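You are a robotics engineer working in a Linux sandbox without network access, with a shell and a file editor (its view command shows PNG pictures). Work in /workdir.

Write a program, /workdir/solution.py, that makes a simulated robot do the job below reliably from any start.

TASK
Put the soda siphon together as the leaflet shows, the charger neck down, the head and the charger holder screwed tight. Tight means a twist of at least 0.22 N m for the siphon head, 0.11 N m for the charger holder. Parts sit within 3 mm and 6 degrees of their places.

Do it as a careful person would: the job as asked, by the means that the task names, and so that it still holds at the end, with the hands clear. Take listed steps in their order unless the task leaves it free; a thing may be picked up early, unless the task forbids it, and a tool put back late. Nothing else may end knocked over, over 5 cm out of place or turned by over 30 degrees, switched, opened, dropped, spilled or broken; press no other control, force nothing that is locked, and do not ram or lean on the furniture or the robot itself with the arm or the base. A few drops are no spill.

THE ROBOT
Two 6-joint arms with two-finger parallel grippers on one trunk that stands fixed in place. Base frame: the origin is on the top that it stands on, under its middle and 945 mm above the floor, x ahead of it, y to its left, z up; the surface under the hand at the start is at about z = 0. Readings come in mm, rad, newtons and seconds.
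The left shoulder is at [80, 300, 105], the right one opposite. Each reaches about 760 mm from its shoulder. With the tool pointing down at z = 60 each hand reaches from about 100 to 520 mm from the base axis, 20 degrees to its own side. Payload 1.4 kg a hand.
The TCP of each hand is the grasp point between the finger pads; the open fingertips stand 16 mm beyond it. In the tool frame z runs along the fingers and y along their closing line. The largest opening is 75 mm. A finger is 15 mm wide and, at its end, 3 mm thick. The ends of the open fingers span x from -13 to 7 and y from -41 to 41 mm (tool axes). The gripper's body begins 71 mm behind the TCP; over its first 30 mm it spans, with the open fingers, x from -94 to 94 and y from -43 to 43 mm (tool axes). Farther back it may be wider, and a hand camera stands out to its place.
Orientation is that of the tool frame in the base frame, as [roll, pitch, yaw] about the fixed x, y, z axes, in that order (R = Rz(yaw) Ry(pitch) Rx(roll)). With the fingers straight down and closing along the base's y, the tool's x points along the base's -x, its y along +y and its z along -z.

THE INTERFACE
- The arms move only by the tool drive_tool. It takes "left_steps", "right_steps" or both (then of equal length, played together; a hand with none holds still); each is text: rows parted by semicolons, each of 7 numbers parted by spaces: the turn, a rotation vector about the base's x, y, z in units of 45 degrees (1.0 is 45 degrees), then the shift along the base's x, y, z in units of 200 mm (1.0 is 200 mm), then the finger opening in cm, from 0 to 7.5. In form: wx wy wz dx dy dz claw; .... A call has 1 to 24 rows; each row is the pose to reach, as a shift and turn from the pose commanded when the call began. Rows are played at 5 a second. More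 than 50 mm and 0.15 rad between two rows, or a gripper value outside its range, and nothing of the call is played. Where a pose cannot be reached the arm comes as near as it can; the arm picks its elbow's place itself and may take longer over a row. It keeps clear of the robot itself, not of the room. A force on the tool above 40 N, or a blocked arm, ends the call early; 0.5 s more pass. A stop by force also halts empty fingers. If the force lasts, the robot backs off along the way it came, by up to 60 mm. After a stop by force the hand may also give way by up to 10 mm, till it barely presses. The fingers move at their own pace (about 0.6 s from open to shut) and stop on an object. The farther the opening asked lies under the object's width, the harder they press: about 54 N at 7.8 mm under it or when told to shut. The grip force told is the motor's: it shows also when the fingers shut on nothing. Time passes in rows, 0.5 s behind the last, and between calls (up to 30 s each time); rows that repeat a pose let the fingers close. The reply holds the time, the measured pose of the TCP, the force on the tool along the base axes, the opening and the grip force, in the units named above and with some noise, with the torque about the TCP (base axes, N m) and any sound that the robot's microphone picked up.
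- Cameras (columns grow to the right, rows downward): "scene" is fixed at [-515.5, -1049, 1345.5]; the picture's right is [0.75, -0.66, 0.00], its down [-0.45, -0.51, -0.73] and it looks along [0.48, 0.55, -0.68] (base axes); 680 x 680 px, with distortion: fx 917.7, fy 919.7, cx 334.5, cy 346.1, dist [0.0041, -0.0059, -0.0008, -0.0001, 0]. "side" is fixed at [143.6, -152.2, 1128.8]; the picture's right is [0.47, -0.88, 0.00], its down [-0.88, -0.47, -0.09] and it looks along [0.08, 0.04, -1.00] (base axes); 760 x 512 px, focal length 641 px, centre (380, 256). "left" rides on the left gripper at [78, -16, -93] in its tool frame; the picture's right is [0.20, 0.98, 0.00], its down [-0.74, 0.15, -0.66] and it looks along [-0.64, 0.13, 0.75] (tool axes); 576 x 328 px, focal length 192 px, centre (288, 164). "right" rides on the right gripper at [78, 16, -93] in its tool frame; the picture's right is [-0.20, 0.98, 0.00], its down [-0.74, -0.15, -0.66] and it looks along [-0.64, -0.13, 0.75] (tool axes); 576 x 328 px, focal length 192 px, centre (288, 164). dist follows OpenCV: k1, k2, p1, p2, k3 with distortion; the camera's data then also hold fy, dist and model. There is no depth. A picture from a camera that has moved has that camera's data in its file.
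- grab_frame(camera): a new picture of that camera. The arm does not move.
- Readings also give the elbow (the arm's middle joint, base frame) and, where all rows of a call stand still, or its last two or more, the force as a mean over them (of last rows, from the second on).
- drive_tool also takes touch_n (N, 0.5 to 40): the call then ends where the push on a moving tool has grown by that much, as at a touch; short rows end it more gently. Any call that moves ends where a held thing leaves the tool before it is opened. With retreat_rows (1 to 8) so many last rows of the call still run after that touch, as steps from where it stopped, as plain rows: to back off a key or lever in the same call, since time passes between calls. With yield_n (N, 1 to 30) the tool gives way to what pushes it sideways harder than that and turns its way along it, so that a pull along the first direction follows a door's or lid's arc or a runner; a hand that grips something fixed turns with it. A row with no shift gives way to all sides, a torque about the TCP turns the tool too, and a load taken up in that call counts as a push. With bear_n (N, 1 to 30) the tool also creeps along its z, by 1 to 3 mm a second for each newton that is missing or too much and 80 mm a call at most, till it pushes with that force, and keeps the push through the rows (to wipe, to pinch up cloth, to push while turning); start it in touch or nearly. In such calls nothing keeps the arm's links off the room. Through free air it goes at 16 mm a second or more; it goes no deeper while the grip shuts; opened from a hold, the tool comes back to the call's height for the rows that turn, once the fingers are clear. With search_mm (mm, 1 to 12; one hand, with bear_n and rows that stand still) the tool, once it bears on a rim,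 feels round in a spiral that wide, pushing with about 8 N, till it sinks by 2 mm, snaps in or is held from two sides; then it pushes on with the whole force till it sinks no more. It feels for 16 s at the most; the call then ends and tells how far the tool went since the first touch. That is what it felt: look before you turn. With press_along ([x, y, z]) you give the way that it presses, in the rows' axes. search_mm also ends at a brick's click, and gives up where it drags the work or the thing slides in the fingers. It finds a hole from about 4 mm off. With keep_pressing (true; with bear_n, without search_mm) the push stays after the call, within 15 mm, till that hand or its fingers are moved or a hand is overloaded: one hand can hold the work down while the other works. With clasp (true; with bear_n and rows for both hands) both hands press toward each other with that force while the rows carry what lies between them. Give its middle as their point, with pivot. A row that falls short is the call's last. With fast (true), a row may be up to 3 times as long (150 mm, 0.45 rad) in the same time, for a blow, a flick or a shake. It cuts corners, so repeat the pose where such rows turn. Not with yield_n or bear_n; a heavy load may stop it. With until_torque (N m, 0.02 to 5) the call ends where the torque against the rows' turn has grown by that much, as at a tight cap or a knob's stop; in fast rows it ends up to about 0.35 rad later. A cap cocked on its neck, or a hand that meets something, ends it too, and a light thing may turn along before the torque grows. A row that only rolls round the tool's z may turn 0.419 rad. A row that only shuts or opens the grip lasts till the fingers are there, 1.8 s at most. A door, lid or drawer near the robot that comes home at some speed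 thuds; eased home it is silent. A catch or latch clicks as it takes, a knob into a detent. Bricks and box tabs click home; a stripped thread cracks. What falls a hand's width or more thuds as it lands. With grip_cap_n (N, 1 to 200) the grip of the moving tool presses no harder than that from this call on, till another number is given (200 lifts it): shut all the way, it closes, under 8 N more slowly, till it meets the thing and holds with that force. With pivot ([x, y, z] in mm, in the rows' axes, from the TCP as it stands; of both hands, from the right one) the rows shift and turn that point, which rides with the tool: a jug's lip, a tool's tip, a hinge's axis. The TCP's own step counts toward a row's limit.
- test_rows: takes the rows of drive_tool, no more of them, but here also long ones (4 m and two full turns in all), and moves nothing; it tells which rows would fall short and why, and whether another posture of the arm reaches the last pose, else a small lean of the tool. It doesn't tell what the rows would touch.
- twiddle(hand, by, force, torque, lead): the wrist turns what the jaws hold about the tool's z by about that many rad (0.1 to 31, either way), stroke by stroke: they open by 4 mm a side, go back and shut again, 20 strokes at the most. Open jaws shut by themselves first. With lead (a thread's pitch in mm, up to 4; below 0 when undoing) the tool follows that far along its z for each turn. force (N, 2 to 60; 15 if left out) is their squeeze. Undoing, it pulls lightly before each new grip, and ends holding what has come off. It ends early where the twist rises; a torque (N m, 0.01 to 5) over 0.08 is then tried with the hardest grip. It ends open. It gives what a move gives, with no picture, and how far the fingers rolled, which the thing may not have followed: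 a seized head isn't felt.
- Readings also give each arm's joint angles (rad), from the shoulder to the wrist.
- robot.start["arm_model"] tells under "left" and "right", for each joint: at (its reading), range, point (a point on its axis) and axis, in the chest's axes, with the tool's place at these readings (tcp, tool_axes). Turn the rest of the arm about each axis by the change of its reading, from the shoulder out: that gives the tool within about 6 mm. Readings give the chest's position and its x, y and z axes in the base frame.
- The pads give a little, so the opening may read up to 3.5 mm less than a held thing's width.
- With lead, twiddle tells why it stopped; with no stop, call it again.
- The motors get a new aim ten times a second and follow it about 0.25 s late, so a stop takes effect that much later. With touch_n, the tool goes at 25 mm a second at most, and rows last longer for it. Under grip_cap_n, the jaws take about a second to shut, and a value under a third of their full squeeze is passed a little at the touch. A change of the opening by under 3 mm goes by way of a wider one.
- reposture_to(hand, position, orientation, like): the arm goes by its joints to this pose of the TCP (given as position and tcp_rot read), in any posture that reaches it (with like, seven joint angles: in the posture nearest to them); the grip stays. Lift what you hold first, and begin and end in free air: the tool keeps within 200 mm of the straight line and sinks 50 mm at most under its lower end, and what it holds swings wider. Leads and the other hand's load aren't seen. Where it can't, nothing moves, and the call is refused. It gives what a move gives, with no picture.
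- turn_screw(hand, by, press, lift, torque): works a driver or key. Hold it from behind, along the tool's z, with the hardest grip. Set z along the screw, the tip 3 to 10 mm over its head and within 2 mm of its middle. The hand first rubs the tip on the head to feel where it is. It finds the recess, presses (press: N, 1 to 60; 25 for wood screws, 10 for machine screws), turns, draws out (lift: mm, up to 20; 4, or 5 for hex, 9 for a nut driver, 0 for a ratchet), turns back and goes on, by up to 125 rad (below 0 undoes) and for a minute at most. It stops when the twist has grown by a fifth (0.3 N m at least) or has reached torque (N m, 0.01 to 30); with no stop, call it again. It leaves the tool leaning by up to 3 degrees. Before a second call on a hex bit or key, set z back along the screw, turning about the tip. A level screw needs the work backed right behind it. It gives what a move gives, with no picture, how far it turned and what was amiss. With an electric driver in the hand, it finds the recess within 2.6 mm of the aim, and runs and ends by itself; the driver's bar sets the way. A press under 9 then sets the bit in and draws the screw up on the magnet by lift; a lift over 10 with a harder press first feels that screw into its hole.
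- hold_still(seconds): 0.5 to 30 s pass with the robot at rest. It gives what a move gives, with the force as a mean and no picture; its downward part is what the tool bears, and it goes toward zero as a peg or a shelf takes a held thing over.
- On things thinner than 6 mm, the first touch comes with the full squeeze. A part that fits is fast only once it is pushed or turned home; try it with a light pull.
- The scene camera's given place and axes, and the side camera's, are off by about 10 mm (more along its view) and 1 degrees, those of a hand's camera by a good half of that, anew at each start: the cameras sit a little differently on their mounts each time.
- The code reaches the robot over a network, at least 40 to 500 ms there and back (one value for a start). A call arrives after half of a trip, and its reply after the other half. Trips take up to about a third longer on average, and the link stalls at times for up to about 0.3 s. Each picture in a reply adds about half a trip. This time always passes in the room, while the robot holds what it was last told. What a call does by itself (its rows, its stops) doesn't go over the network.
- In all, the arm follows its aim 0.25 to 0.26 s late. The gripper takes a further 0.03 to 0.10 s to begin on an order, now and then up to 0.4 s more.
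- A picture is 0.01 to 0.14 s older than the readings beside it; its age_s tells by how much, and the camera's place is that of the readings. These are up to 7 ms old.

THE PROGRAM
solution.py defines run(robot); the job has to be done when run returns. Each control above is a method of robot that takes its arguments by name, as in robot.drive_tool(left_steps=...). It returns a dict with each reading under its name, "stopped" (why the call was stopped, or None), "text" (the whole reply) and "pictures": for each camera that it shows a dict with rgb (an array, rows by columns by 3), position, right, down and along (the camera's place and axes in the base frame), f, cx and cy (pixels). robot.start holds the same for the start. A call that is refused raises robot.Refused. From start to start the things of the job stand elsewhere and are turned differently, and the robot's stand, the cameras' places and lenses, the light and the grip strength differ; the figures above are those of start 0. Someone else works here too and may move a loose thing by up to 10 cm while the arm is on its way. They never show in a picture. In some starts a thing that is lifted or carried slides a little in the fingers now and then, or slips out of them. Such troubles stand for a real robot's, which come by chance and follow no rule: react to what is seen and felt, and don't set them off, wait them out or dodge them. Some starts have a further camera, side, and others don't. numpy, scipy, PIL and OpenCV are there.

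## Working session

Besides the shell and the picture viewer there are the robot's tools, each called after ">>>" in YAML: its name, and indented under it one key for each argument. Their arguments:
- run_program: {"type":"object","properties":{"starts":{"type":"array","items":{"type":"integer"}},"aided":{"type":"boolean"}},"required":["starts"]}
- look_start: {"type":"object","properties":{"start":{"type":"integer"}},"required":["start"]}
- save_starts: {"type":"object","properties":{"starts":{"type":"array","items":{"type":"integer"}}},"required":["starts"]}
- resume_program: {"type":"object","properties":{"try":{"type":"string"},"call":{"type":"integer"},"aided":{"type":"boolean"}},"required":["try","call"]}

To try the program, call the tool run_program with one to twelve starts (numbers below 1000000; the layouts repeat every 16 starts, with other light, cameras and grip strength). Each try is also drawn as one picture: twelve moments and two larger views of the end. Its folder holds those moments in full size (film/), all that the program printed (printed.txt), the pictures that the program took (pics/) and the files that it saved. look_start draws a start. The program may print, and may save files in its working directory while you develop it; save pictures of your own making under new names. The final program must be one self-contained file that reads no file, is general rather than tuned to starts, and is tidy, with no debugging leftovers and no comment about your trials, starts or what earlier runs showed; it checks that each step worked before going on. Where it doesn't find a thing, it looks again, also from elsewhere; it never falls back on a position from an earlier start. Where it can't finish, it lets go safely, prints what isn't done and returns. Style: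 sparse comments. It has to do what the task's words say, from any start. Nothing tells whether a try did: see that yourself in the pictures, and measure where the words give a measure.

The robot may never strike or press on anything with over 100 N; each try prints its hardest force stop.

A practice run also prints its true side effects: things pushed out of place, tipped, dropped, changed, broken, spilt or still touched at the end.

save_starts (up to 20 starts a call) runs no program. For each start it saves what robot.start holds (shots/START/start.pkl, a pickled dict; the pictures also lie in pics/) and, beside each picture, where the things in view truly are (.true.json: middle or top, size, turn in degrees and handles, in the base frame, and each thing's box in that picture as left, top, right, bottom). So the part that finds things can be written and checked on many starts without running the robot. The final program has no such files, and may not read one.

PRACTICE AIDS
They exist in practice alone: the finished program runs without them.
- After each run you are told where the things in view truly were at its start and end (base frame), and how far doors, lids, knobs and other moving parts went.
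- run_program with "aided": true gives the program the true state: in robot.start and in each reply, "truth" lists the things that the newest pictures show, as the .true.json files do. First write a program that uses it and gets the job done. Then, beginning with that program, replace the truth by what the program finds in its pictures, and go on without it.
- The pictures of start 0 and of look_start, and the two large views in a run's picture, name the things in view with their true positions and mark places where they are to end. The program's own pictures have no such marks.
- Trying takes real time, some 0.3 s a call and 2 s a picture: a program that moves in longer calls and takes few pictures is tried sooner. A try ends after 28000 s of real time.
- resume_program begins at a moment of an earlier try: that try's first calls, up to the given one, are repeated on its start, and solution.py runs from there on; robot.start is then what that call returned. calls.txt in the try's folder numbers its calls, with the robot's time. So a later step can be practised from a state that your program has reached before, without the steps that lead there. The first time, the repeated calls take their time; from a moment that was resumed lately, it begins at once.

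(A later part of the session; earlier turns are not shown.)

```bash
cd /workdir; ls; wc -l src/*.py; cat src/a_geom.py src/b_vision.py
```

```text
a1.py
a2.py
a3.py
a4.py
a5.py
b1.pkl
b1.py
ba.pkl
bench
bn.py
c1.py
c2.py
c3.py
c4.py
c5.py
c6.py
cal.py
crop.py
dev.py
e1.py
e10.py
e2.py
e3.py
e9.py
ed.py
fake.py
fb.py
fb.txt
final_020.py
fing.pkl
gt.py
harvest.py
kin.py
ld.py
lead.py
lg.sh
lib0.py
mc.py
mc2.py
mc3.py
mk.sh
mock.py
nm.sh
ovm.py
ovs.py
p1.py
pics
probe.py
pv.py
rows.pkl
rp.py
rp2.py
rt.py
runs
s1.py
s2.py
s3.py
s4.py
s5.py
s6.py
s7.py
sheet.py
shots
show.py
snap.py
sol016.py
sol018.py
sol019.py
sol029.py
solution.py
src
src_016
src_018
src_020
start0
sv.py
t1.py
t10.py
t11.py
t2.py
t3.py
t4.py
t5.py
t6.py
t7.py
t8.py
t9.py
tr.py
tw.py
tw2.py
u1.py
u2.py
u3.py
v
vis0.py
wrap.py
x0.py
x1.py
x2.py
x3.py
x4.py
x5.py
x6.py
x7.py
x7n.py
x8.py
  208 src/a_geom.py
  374 src/b_vision.py
  293 src/c_world.py
  250 src/d_motion.py
  188 src/e_search.py
  357 src/f_handle.py
  407 src/g_job.py
 2077 total
"""Assemble a soda siphon with two arms: sleeve, riser tube, head, charger, holder.

Lengths are in mm, angles in rad. A round part's pose is the middle of its lower end and its axis.
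"""
from collections import Counter, namedtuple
from contextlib import contextmanager, suppress
from dataclasses import dataclass, field, replace
from functools import cache, cached_property, lru_cache

import cv2
import numpy as np
from numpy.lib.stride_tricks import sliding_window_view
from scipy.spatial.transform import Rotation

UP = np.array([0.0, 0.0, 1.0])
DEG = np.pi / 180


class Trouble(Exception):
    """A step did not work out."""


@contextmanager
def suppose(thing, **changes):
    """Let a thing's attributes be other than they are, for planning."""
    kept = {name: getattr(thing, name) for name in changes}
    vars(thing).update(changes)
    try:
        yield
    finally:
        vars(thing).update(kept)


def norm(v):
    return np.sqrt(np.square(v).sum(-1))


def unit(v):
    v = np.asarray(v, float)
    return v / (norm(v)[..., None] + 1e-12)


def dot(a, b):
    return (a * b).sum(-1)


def across(v, axis):
    return v - dot(v, axis)[..., None] * axis


def skew(v):
    return np.array([[0, -v[2], v[1]], [v[2], 0, -v[0]], [-v[1], v[0], 0]])


def turn(rotvec):
    return Rotation.from_rotvec(np.reshape(rotvec, (-1, 3))).as_matrix().reshape(np.shape(rotvec) + (3,))


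def rotvec(R):
    return Rotation.from_matrix(R).as_rotvec()


def swing(a, b):
    """The shortest turn that takes direction a to b, as a rotation vector."""
    c = np.cross(a, b)
    return unit(c) * np.arctan2(norm(c), dot(a, b))[..., None]


def level(azimuth):
    return np.stack([np.cos(azimuth), np.sin(azimuth), 0 * azimuth], -1)


def compass(n):
    return level(np.arange(n) * 2 * np.pi / n)


def bearing(v):
    return np.arctan2(v[..., 1], v[..., 0])


def slanted(ahead, tilt, axis=UP):
    """Tool axes that point down `axis`, raised by `tilt` toward `ahead`, the jaws across both."""
    c, s = (np.asarray(f(tilt))[..., None] for f in (np.cos, np.sin))
    x, z = -ahead * c - axis * s, ahead * s - axis * c
    return np.stack([x, np.cross(z, x), z], -1)


def basis(axis, side):
    side = unit(across(np.asarray(side, float), axis))
    return np.stack([axis, side, np.cross(axis, side)], -1)


def grid(*axes):
    return np.stack(np.meshgrid(*axes, indexing='ij'), -1).reshape(-1, len(axes))


def span(limit, step):
    n = int(limit / step + 0.5)
    return np.arange(-n, n + 1) * float(step)


# ---------------------------------------------------------------- the arm's build

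ARM_BASE = np.array([60.0, 300.0, 0.0])
SHOULDER_OUT, SHOULDER_UP, UPPER_ARM, FOREARM, FOREARM_RISE = 20.0, 105.1, 264.0, 245.0, 60.0
WRIST, HAND, CRANK = 74.0, 166.3, 44.0
JOINT_LOW = np.array([-2.56, -1.51, 0.06, -1.51, 0.06, -2.03])
JOINT_HIGH = np.array([2.99, 2.03, 3.03, 1.515, 3.08, 2.03])
FULL_OPEN = 75.0


def links(q, side):
    """Joint centres, tool place and tool axes for joint angles q (..., 6); the right arm mirrors the left."""
    out = level(-q[..., 0])
    normal = np.cross(UP, out)

    def pitched(a):
        return out * np.sin(a)[..., None] + UP * np.cos(a)[..., None]

    fore, wrist = q[..., 1] + q[..., 2], q[..., 1] + q[..., 2] + q[..., 3]
    shoulder = ARM_BASE + SHOULDER_OUT * out + SHOULDER_UP * UP
    elbow = shoulder + UPPER_ARM * pitched(q[..., 1])
    crook = elbow + FOREARM_RISE * pitched(fore - np.pi / 2)
    pitch = crook + FOREARM * pitched(fore)
    u, v = pitched(wrist), pitched(wrist - np.pi / 2)
    yaw = pitch + WRIST * u
    s5, c5, s6, c6 = (f(q[..., i])[..., None] for i in (4, 5) for f in (np.sin, np.cos))
    z, y = u * s5 - normal * c5, normal * s5 + u * c5
    x, y = -v * c6 - y * s6, y * c6 - v * s6
    mirror = np.array([1, side, 1])
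    joints = np.stack([shoulder, elbow, crook + 45 * pitched(fore), pitch, yaw + 60 * v, yaw], -2) * mirror
    return joints, (yaw + HAND * z + CRANK * x) * mirror, np.stack([x, y * side, z], -1) * mirror[:, None]


def forward(q, side):
    return links(q, side)[1:]


def inverse(p, R, side, error):
    """Joint angles for tool poses, and how far their readings stay inside the range (below 0: out of reach)."""
    mirror = np.array([1, side, 1])
    x, z = R[..., 0] * mirror, R[..., 2] * mirror
    yaw = p * mirror - HAND * z - CRANK * x - ARM_BASE
    x, z = np.broadcast_to(x, yaw.shape), np.broadcast_to(z, yaw.shape)
    q1 = -bearing(yaw)
    out = level(-q1)
    normal = np.cross(UP, out)
    q5 = np.arccos(np.clip(-dot(z, normal), -1, 1))
    wrist = np.arctan2(dot(z, out), z[..., 2]) % (2 * np.pi)
    r = dot(yaw, out) - SHOULDER_OUT - WRIST * np.sin(wrist)
    h = yaw[..., 2] - SHOULDER_UP - WRIST * np.cos(wrist)
    reach, fore = np.hypot(r, h), np.hypot(FOREARM, FOREARM_RISE)
    bend = np.arccos(np.clip((reach ** 2 - UPPER_ARM ** 2 - fore ** 2) / (2 * UPPER_ARM * fore), -1, 1))
    q2 = np.arctan2(r, h) - np.arctan2(fore * np.sin(bend), UPPER_ARM + fore * np.cos(bend))
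    q3 = bend + np.arctan2(FOREARM_RISE, FOREARM)
    v = -out * np.cos(wrist)[..., None] + UP * np.sin(wrist)[..., None]
    q6 = np.arctan2(-dot(x, np.cross(v, z)), -dot(x, v))
    q = np.stack([q1, q2, q3, wrist - q2 - q3, q5, q6], -1)
    room = np.minimum(q - error - JOINT_LOW, JOINT_HIGH - q + error).min(-1)
    return q, np.minimum(room, np.minimum(bend - 0.3, np.sin(q5) - 0.25))


def jacobian(q, side):
    """Shift and turn of the tool for each joint (6 by 6)."""
    p, R = forward(q + np.vstack([np.zeros(6), 1e-5 * np.eye(6)]), side)
    return np.hstack([p[1:] - p[0], rotvec(R[1:] @ R[0].T)]).T / 1e-5


def beads(a, b, n):
    return np.linspace(np.array(a, float), np.array(b, float), n)


def hand_balls(opening, side):
    """Balls (x, y, z, radius) that cover gripper, camera and, last, the fingers, in tool axes."""
    body = [(x, y, -84, 19) for x in (-80, -45, -10) for y in (-32, 0, 32)]
    body += [(-44, 0, z, 36) for z in (-112, -140)]
    body += list(beads((5, -8 * side, -125, 9), (64, -15 * side, -106, 9), 5)) + [(84, -17 * side, -100, 19)]
    finger = [(-35, 14, -57, 17), (-5, 15, -55, 17), (-24, 6, -30, 11), (-2, 8, -30, 12),
              (-10, 3, -10, 8), (2, 4, -10, 8), (-4, 2, 4, 6), (3, 2, 11, 5)]
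    return np.array(body + [(x, s * (y + opening / 2), z, r) for x, y, z, r in finger for s in (1, -1)])


UPPER_BALLS, LINK_BALLS, BODY_BALLS = 6, 14, 31


def arm_balls(q, side, opening, load=None):
    """Middles (..., n, 3) and radii of balls that cover the arm and what it carries."""
    joints, p, R = links(q, side)
    t = np.linspace(0, 1, UPPER_BALLS)[:, None]
    upper = joints[..., :1, :] * (1 - t) + joints[..., 1:2, :] * t
    fore = joints[..., 2:3, :] * (1 - t) + joints[..., 3:4, :] * t
    hand = hand_balls(opening, side)
    if load is not None:
        hand = np.vstack([hand, load])
    middles = p[..., None, :] + hand[:, :3] @ np.swapaxes(R, -1, -2)
    radii = np.r_[50, 44, 42, 42, 50, 56, 52, 42, 38, 38, 40, 48, 42, 44, hand[:, 3]]
    return np.concatenate([upper, fore, joints[..., 4:, :], middles], -2), radii


def corner_gap(r, h):
    return np.hypot(np.maximum(r, 0), np.maximum(h, 0)) + np.minimum(np.maximum(r, h), 0)


def ball_gap(X, balls):
    squared = dot(X, X)[..., None] - 2 * X @ balls[:, :3].T + dot(balls[:, :3], balls[:, :3])
    return (np.sqrt(np.abs(squared)) - balls[:, 3]).min(-1)


# ---------------------------------------------------------------- round parts in pictures

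class Shape:
    """A solid of revolution: (radius, height) from the bottom up, the heights of its creases, its top holes."""

    def __init__(self, profile, creases=(), holes=()):
        self.profile = np.array(profile, float)
        self.creases, self.holes = tuple(creases), tuple(holes)
        self.radius, self.height = self.profile.max(0)

    def radius_at(self, z):
        heights = np.maximum.accumulate(self.profile[:, 1]) + 1e-6 * np.arange(len(self.profile))
        return np.interp(z, heights, self.profile[:, 0], left=-99, right=-99)

    def gap(self, r, z):
        """About the distance of points (radius, height) from the surface; below 0 inside."""
        a, b = self.profile[:-1], self.profile[1:]
        r, z = r[..., None], z[..., None]
        h = np.maximum(a[:, 1] - z, z - b[:, 1])
        return corner_gap(r - np.maximum(a[:, 0], b[:, 0]), h).min(-1)

    def topped(self, part, z):
        """This shape with another one set into or onto it, its lower end at height z."""
        upper = part.profile + [0, z]
        if part.profile[0, 0] > self.radius_at(z + 1):
            joint = [self.profile[self.profile[:, 1] < z], [(self.radius_at(z - 0.01), z)], upper]
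        else:
            joint = [self.profile, [(part.radius_at(self.height - z - 1), self.height)],
                     upper[upper[:, 1] > self.height - 0.01]]
        profile = np.vstack(joint)
        profile = profile[np.r_[True, norm(np.diff(profile, axis=0)) > 0.05]]
        return Shape(profile, self.creases + tuple(c + z for c in part.creases), part.holes)

    def lying(self, azimuth):
        """Pose on its side, its middle over the origin and its top toward `azimuth`."""
        slopes = span(0.2, 0.002)[:, None]
        heights = (self.profile[:, 0] * np.cos(slopes) - (self.profile[:, 1] - self.height / 2) * np.sin(slopes)).max(1)
        axis = unit(level(azimuth) + UP * np.tan(slopes[heights.argmin()]))
        return UP * heights.min() - axis * self.height / 2, axis

    @lru_cache(3000)
    def outline(self, out, up, step):
        """Visible edge points and their tangents for an eye `out` along x from the axis and `up` above the bottom."""
        P = np.vstack([[0, self.profile[0, 1]], self.profile, [0, self.height]])
        d = np.diff(P, axis=0)
        length = norm(d)
        nr, nz = d[:, 1] / length, -d[:, 0] / length
        cos = (P[:-1, 0] - nz * (up - P[:-1, 1]) / np.maximum(nr, 1e-9)) / out
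        points, tangents = [np.zeros((0, 3))], [np.zeros((0, 3))]
        for k in np.flatnonzero((nr > 1e-3) & (np.abs(cos) < 1)):
            n = max(1, round(length[k] / step))
            rz = P[k] + ((np.arange(n) + 0.5) / n)[:, None] * d[k]
            for sign in (1, -1):
                lift = np.array([[cos[k], sign * np.sqrt(1 - cos[k] ** 2), 0], UP])
                points.append(rz @ lift)
                tangents.append(np.tile(d[k] @ lift / length[k], (n, 1)))
        rings = [(*P[k], k) for k in range(1, len(P) - 1)]
        if up > self.height + 0.15 * out:
            rings += [(r, self.height, 0) for r in self.holes]
        for r, z, k in rings:
            n = max(8, int(2 * np.pi * r / step))
            a = (np.arange(n) + 0.5) * 2 * np.pi / n
            if k:
                below, above = (nr[j] * (out * np.cos(a) - r) + nz[j] * (up - z) > 0 for j in (k - 1, k))
                convex = d[k - 1, 0] * d[k, 1] > d[k - 1, 1] * d[k, 0]
                crease = any(abs(z - c) < 0.01 for c in self.creases)
                a = a[((below ^ above) & convex) | (below & above & crease)]
            points.append(r * level(a) + z * UP)
            tangents.append(level(a + np.pi / 2))
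        X, T = np.vstack(points), np.vstack(tangents)
        ray = X[:, None] + unit([out, 0, up] - X)[:, None] * np.geomspace(1.5, 2.5 * self.radius + 20, 14)[:, None]
        seen = (np.hypot(ray[..., 0], ray[..., 1]) > self.radius_at(ray[..., 2]) - 0.3).all(1)
        return X[seen], T[seen]


BOTTLE = Shape([(42, 0), (42, 5), (40, 9.5), (29.1, 9.7), (29, 138.4), (28.2, 145.3), (26.9, 149.9), (23.7, 156.3),
                (20.7, 160.4), (17.4, 164.7), (17.3, 178), (16.2, 180)], [9.7], [12.3])
SLEEVE = Shape([(11, 0), (11, 50.7), (15.8, 50.7), (15.8, 59)], [50.7, 59], [4.8])
RISER = Shape([(3.5, 0), (3.5, 160.8), (14.3, 160.8), (14.3, 170)])
HEAD = Shape([(23.1, 0), (23.1, 29.4), (21.7, 40.4), (16.9, 46.5), (12.4, 46.6), (12.4, 63.5)], [46.6], [9.3])
CHARGER = Shape([(4, 0), (4, 8), (9, 16), (9, 60), (8.1, 62.9), (6.1, 64.5)])
HOLDER = Shape([(16.7, 0), (16.7, 55), (16, 58.4), (14.6, 61.3), (9.8, 63.8), (4, 65)])
HEAD_WITH_LEVER = Shape([(23, 0), (23, 8), (55, 8), (55, 45), (20, 45), (17, 49), (13, 49), (13, 64)])
WHOLE = (-1, 999)

FINGER = np.array([(7.7, 0, 15.7), (-6.8, 0, 11.9), (-48.1, 0, -45), (7.4, 1.95, 17.35), (7.7, 7.3, -12.95),
                   (7.8, 22, -48), (8, 29, -60), (8, 0, -72), (8, 29, -72), (-60, 0, -70)])
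FINGER_EDGES = [(0, 1, 3), (1, 2, 14), (3, 4, 7), (4, 5, 10)]
HOUSING = grid((-80, 12), (-60, 60), (-66, -110))


def finger_corners(opening):
    return [(FINGER + [0, opening / 2, 0]) * [1, s, 1] for s in (1, -1)]


DIRECTIONS, SLIDE = 12, 12
TINTS = np.array([[1 / 3, 1 / 3, 1 / 3], [1, -1, 0], [0, 1, -1]]).T


@cache
def slides(reach):
    return grid(span(reach, 1), span(reach, 1))


def in_sight(eye, X, balls, solids):
    """Which lines from `eye` to X miss all balls and solids."""
    ray, length = unit(X - eye), norm(X - eye)[:, None]
    to = balls[:, :3] - eye[..., None, :]
    t = dot(ray[:, None], to)
    clear = ~((dot(to, to) - t ** 2 < balls[:, 3] ** 2) & (t > 0) & (t < length)).any(1)
    for solid in solids:
        middle, size = solid.bounds()
        t = dot(middle - eye, ray)[:, None]
        near = np.flatnonzero(norm(eye + t * ray - middle) < size)
        t = np.clip(t + np.linspace(-size, size, 40), 0, length - 3)[near]
        clear[near] &= solid.gap(X[near, None] + (t - length[near])[..., None] * ray[near, None]).min(1) > 0.7
    return clear


class View:
    """One picture with its camera: `eye` is its place, the rows of R are right, down and along."""

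    def __init__(self, picture):
        self.eye = np.array(picture['position'], float)
        self.R = turn(rotvec(np.array([picture[k] for k in ('right', 'down', 'along')], float)))
        self.focal = np.array([picture['f'], picture.get('fy', picture['f'])])
        self.centre = np.array([picture['cx'], picture['cy']]) - 0.5
        self.rgb = cv2.GaussianBlur(np.asarray(picture['rgb'], np.float32) + 12, (0, 0), 0.7)
        self.free = np.ones(self.rgb.shape[:2], np.float32)
        self.balls, self.solids, self.white = np.zeros((0, 4)), [], None

    def pixels(self, X):
        local = (X - self.eye) @ self.R.T
        return local[..., :2] / np.maximum(local[..., 2:], 1) * self.focal + self.centre

    def ground(self, uv, z):
        """Where pixels' rays meet the level plane at height z; far off where they miss it."""
        ray = np.c_[(uv - self.centre) / self.focal, np.ones(len(uv))] @ self.R
        t = (z - self.eye[2]) / ray[:, 2:]
        return self.eye + ray * np.where(t > 0, t, 1e4)

    def normals(self, X, T):
        d = unit(self.pixels(X + 0.01 * T) - self.pixels(X))
        return np.stack([-d[..., 1], d[..., 0]], -1)

    def cover(self, X):
        hull = cv2.convexHull(np.round(self.pixels(X)).astype(np.int32))
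        cv2.fillConvexPoly(self.free, hull, 0)
        cv2.polylines(self.free, [hull], True, 0, 4)

    @staticmethod
    def read(image, uv):
        flat = uv.reshape(len(uv), -1, 2).astype(np.float32)
        parts = [cv2.remap(image, flat[i:i + 30000], None, cv2.INTER_LINEAR) for i in range(0, len(flat), 30000)]
        return np.concatenate(parts).reshape(uv.shape[:-1] + image.shape[2:])

    def open_at(self, uv):
        inside = ((uv > 2) & (uv < np.array(self.free.shape[::-1]) - 3)).all(-1)
        return inside & (self.read(self.free, uv) > 0.99)

    def likeness(self, rgb, colour):
        """Near 1 for that colour: brightness and two hues beside the counter's, then their spreads."""
        tint = np.log(np.maximum(rgb, 1) / self.white) @ TINTS
        return np.exp(-(norm((tint - colour[0]) / colour[1]) / 1.5) ** 4)

    def unblocked(self, X):
        return in_sight(self.eye, X, self.balls, self.solids)

    @cached_property
    def edge_maps(self):
        """For each edge direction: near 1 on a clear edge, about 0 in clutter. The last map is `free`."""
        soft = np.log(cv2.GaussianBlur(self.rgb, (0, 0), 0.8))
        gx, gy = (cv2.Sobel(soft, -1, i, 1 - i) / 8 for i in (1, 0))
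        xx, xy, yy, maps = dot(gx, gx), dot(gx, gy), dot(gy, gy), []
        for c, s, _ in level(np.arange(DIRECTIONS) * np.pi / DIRECTIONS).tolist():
            a = np.abs(xx * c * c + 2 * xy * c * s + yy * s * s)
            a, b = np.sqrt(a), np.sqrt(np.abs(xx + yy - a))
            maps.append((a - b) / (a + b + 0.03) * self.free)
        return np.pad(maps + [self.free], ((0, 0), (2 * SLIDE,) * 2, (2 * SLIDE,) * 2))

    def sweep(self, uv, n, reach):
        """How well edge points fit the picture when slid by up to `reach` whole pixels: slides and scores."""
        windows = sliding_window_view(self.edge_maps, (2 * reach + 1,) * 2, (1, 2))
        direction = np.round(bearing(n) / np.pi * DIRECTIONS).astype(int) % DIRECTIONS
        u, v = np.clip(np.round(uv).astype(int) + 2 * SLIDE - reach, 0, np.array(windows.shape[2:0:-1]) - 1).T
        score = windows[direction, v, u].sum(0) / (windows[-1, v, u].sum(0) + 0.1 * len(uv) + 5)
        return slides(reach), score.T.ravel()

    def nearest_edges(self, uv, n, reach):
        """Offset along n to the likeliest edge within `reach` pixels, and its weight."""
        offsets = span(reach + 1, 0.5)
        line = uv[:, None] + offsets[:, None] * n[:, None]
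        strip = sum(self.read(self.rgb, line + k * n[:, None, ::-1] * [1, -1]) for k in (-1, 0, 1)) / 3
        g = norm((strip[:, 2:] - strip[:, :-2]) / (strip.mean(1, keepdims=True) + 1))
        before, mid, after, offsets = g[:, :-2], g[:, 1:-1], g[:, 2:], offsets[2:-2]
        merit = ((mid >= before) & (mid > after)) * mid / (mid + 0.06) * np.exp(-(offsets / reach) ** 2)
        i = merit.argmax(1)
        a, b, c, merit = (v[np.arange(len(i)), i] for v in (before, mid, after, merit))
        fine = 0.25 * np.clip((a - c) / np.minimum(a - 2 * b + c, -1e-9), -1, 1)
        return offsets[i] + fine, (merit > 0) * b ** 2 / (b ** 2 + 0.04 ** 2)

    def edge_points(self, shape, p, axis, heights=WHOLE, grain=1.0):
        up = (self.eye - p) @ axis
        out = self.eye - p - up * axis
        R = np.array([unit(out), skew(axis) @ unit(out), axis])
        out, up = max(round(norm(out) / grain), 1) * grain, round(up / grain) * grain
        reach = np.hypot(out, up - (max(heights[0], 0) + min(heights[1], shape.height)) / 2)
        X, T = shape.outline(out, up, 2.5 * reach / self.focal[0])
        keep = (X[:, 2] > heights[0]) & (X[:, 2] < heights[1])
        return X[keep] @ R + p, T[keep] @ R

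    def visible(self, X, T):
        keep = ((X - self.eye) @ self.R[2] > 20) & self.unblocked(X)
        if len(X):
            keep &= self.open_at(self.pixels(X))
        return X[keep], T[keep]


@dataclass
class Sight:
    """A rigid model matched to a picture: turned by R about `pivot`, then shifted."""
    pivot: np.ndarray
    shift: np.ndarray = field(default_factory=lambda: np.zeros(3))
    R: np.ndarray = field(default_factory=lambda: np.eye(3))
    quality = merit = count = reach = girth = 0
    info = prior = p = axis = rest = None

    def moved(self, X):
        return (X - self.pivot) @ self.R.T + self.pivot + self.shift

    def at(self, z):
        return self.p + z * self.axis


def refine(view, model, sight, prior, reaches=(4, 3, 2, 2, 1.5, 1.5)):
    """Pull a model onto the picture's edges. `model(sight)` gives its edge points and tangents."""
    sight.prior = prior
    for reach in reaches:
        X, T = view.visible(*model(sight))
        if len(X) < 10:
            sight.quality = 0
            break
        n, local = view.normals(X, T), (X - view.eye) @ view.R.T
        offset, weight = view.nearest_edges(view.pixels(X), n, reach)
        g = n * view.focal / local[:, 2:]
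        g = np.c_[g, -dot(g, local[:, :2]) / local[:, 2]] @ view.R
        A = np.c_[g, np.cross(X - sight.pivot - sight.shift, g)]
        state, step = np.r_[sight.shift, rotvec(sight.R)], np.zeros(6)
        for _ in range(5):
            miss = offset - A @ step
            w = weight / (1 + (miss / (0.25 * reach + 0.1)) ** 2) ** 2 * min(3, 300 / len(X))
            sight.info = A.T @ (A * w[:, None])
            step = np.linalg.solve(sight.info + prior, A.T @ (w * offset) - prior @ state)
        sight.shift, sight.R = sight.shift + step[:3], turn(step[3:]) @ sight.R
        sight.quality, sight.count = float(np.mean(weight * np.exp(-(miss / 0.7) ** 2))), len(X)
    return sight


def match(view, model, pivot, doubt, lean_doubt, tries=3):
    """Search round a model's expected pose, which is uncertain by `doubt` mm and `lean_doubt` rad."""
    X, T = model(Sight(pivot))
    keep = view.unblocked(X)
    X, T = X[keep], T[keep]
    ray, depth = unit(pivot - view.eye), (pivot - view.eye) @ view.R[2]
    if len(X) < 10 or depth < 30:
        return Sight(pivot)
    X, T = X[::len(X) // 100 + 1], T[::len(X) // 100 + 1]
    n, pixel = view.normals(X, T), depth / view.focal[0]
    size = np.clip(np.ptp(view.pixels(X), axis=0).max() / 2, 5, 90)
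    reach = int(min(SLIDE, 2.5 * doubt / pixel + 1))
    tiles = span(2.4 * doubt, (2 * reach + 1) * pixel)
    places = grid(tiles, tiles, span(2 * doubt, max(2.0 / size * depth, doubt / 2))) @ [view.R[0], view.R[1], ray]
    found = []
    for roll in span(2 * lean_doubt, max(3.0 / size, lean_doubt)):
        R = turn(roll * ray)
        for place in places[(norm(places) < 2.6 * doubt) & (places @ view.R[2] > -0.6 * depth)]:
            slide, score = view.sweep(view.pixels((X - pivot) @ R.T + pivot + place), n, reach)
            best = np.argsort(-score)[:12]
            shifts = place + slide[best] @ view.R[:2] * (depth + place @ view.R[2]) / view.focal[0]
            score = score[best] - 0.01 * (dot(shifts, shifts) / doubt ** 2 + (roll / lean_doubt) ** 2)
            found += zip(score, shifts, [R] * 12)
    prior = np.diag([doubt ** -2.0] * 3 + [lean_doubt ** -2.0] * 3)
    starts, sights = [], []
    for _, shift, R in sorted(found, key=lambda f: -f[0])[:500]:
        if len(starts) < tries and all(norm(across(shift - s, ray)) > 2.5 * pixel or norm(shift - s) > 3 / size * depth
                                       for s in starts):
            starts.append(shift)
            sights.append(refine(view, model, Sight(pivot, shift, R), prior))
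    return max(sights, key=lambda s: s.quality * s.count / (s.count + 15) - 0.005 * dot(s.shift, s.shift) / doubt ** 2)


def find_round(view, shape, p, axis, doubt, lean_doubt, heights=WHOLE):
    def model(sight):
        return view.edge_points(shape, sight.moved(p), sight.R @ axis, heights)

    X, _ = view.visible(*view.edge_points(shape, p, axis, heights))
    pivot = p + axis * (np.mean((X - p) @ axis) if len(X) else shape.height / 2)
    sight = match(view, model, pivot, doubt, lean_doubt)
    sight.p, sight.axis = sight.moved(p), sight.R @ axis
    sight.girth = np.median(norm(across(X - p, axis))) if len(X) else 1
    return sight


def colour_match(view, part, sight):
    """The share of a sighted part that has the part's colour."""
    z = np.linspace(*part.coloured, 5)[:, None, None]
    side = unit(np.cross(sight.axis, sight.pivot - view.eye)) * np.array([[-0.6], [0], [0.6]])
    X = (sight.at(z) + side * part.shape.radius_at(z)).reshape(-1, 3)
    X = view.visible(X, X)[0]
    return view.likeness(view.read(view.rgb, view.pixels(X)), part.colour).mean() if len(X) > 2 else 0.5


def scan(view, part, rests, within, tries=4):
    """Sightings of a part that rests in one of the poses `rests`, shifted over the counter to places `within`."""
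    tint = cv2.dilate(cv2.blur(view.likeness(view.rgb, part.colour), (3, 3)), np.ones((5, 5))) * view.free
    tile, mark = 2 * SLIDE + 1, np.mean(part.coloured)
    corners = grid(*(np.linspace(0, n - tile, n // tile + 1).astype(int) for n in tint.shape[::-1]))
    tint = sliding_window_view(tint.T, (tile, tile))[tuple(corners.T)].reshape(len(corners), -1)
    tiles, tint = corners[tint.max(1) > 0.5] + SLIDE, tint[tint.max(1) > 0.5]
    found = []
    for foot, axis, heights in rests:
        X = view.ground(tiles, foot[2] + mark * axis[2])
        near = np.flatnonzero((norm(X - view.eye) < 650) & within(X))
        for i in near[view.unblocked(X[near])]:
            E, T = view.edge_points(part.shape, X[i] - mark * axis, axis, heights, grain=20)
            E, T = E[::len(E) // 70 + 1], T[::len(E) // 70 + 1]
            slide, score = view.sweep(view.pixels(E), view.normals(E, T), SLIDE)
            j = (score * tint[i]).argmax()
            found.append((score[j] * tint[i, j], view.ground(tiles[i] + slide[j:j + 1], X[i, 2])[0], axis, heights))
    sights = []
    for _, middle, axis, heights in sorted(found, key=lambda f: -f[0])[:tries]:
        p, doubt = middle - mark * axis, 0.025 * norm(middle - view.eye)
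        sight = refine(view, lambda s: view.edge_points(part.shape, s.moved(p), s.R @ axis, heights),
                       Sight(middle), np.diag([doubt ** -2.0] * 3 + [(4 * DEG) ** -2] * 3))
        sight.p, sight.axis, sight.rest = sight.moved(p), sight.R @ axis, (p, axis, heights)
        sight.merit = sight.quality * sight.count / (sight.count + 12) * min(1, 2 * colour_match(view, part, sight))
        sight.reach = norm(middle - view.eye)
        sights.append(sight)
    return sights


def frame_score(view, corners, places, slack):
    """How well a rectangle's edges fit the picture at each place (x, y, turn), within `slack` pixels."""
    sides = np.roll(corners, -1, 0) - corners
    X = (corners[:, None] + np.linspace(0.05, 0.95, 10)[:, None] * sides[:, None]).reshape(-1, 3)
    R = np.swapaxes(turn(places[:, 2:] * UP), 1, 2)
    X, T = X @ R + places[:, None] * [1, 1, 0], np.repeat(unit(sides), 10, 0) @ R
    maps = np.array([cv2.dilate(m, np.ones((2 * slack + 1,) * 2)) - cv2.blur(np.abs(m), (25, 25))
                     for m in view.edge_maps[:-1]]) * view.edge_maps[-1]
    direction = np.round(bearing(view.normals(X, T)) / np.pi * DIRECTIONS).astype(int) % DIRECTIONS
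    u, v = np.moveaxis(np.clip(view.pixels(X) + 2 * SLIDE + 0.5, 0, np.array(maps.shape[:0:-1]) - 1).astype(int), -1, 0)
    return (maps[direction, v, u] * ((X - view.eye) @ view.R[2] > 50)).sum(1)


def finger_outline(opening):
    X, T = [], []
    for corners in finger_corners(opening):
        for a, b, n in FINGER_EDGES:
            X.append(corners[a] + np.linspace(0.12, 0.88, n)[:, None] * (corners[b] - corners[a]))
            T.append(np.tile(unit(corners[b] - corners[a]), (n, 1)))
    return np.vstack(X), np.vstack(T)


def find_fingers(view):
    """Match the open fingers in a view whose camera is given in tool axes."""
    X, T = finger_outline(FULL_OPEN)
    n, shifts = view.normals(X, T), grid(span(11, 1), span(11, 1), span(22, 2)) @ view.R
    u, v = np.moveaxis(np.round(view.pixels(X + shifts[:, None])).astype(int) + 2 * SLIDE, -1, 0)
    score = view.edge_maps[np.round(bearing(n) / np.pi * DIRECTIONS).astype(int) % DIRECTIONS, v, u].mean(1)
    sight = Sight(view.eye, shifts[score.argmax()])
    prior = np.diag([8.0 ** -2] * 3 + [(0.5 * DEG) ** -2] * 3)
    return refine(view, lambda s: (s.moved(X), T @ s.R.T), sight, prior)
```

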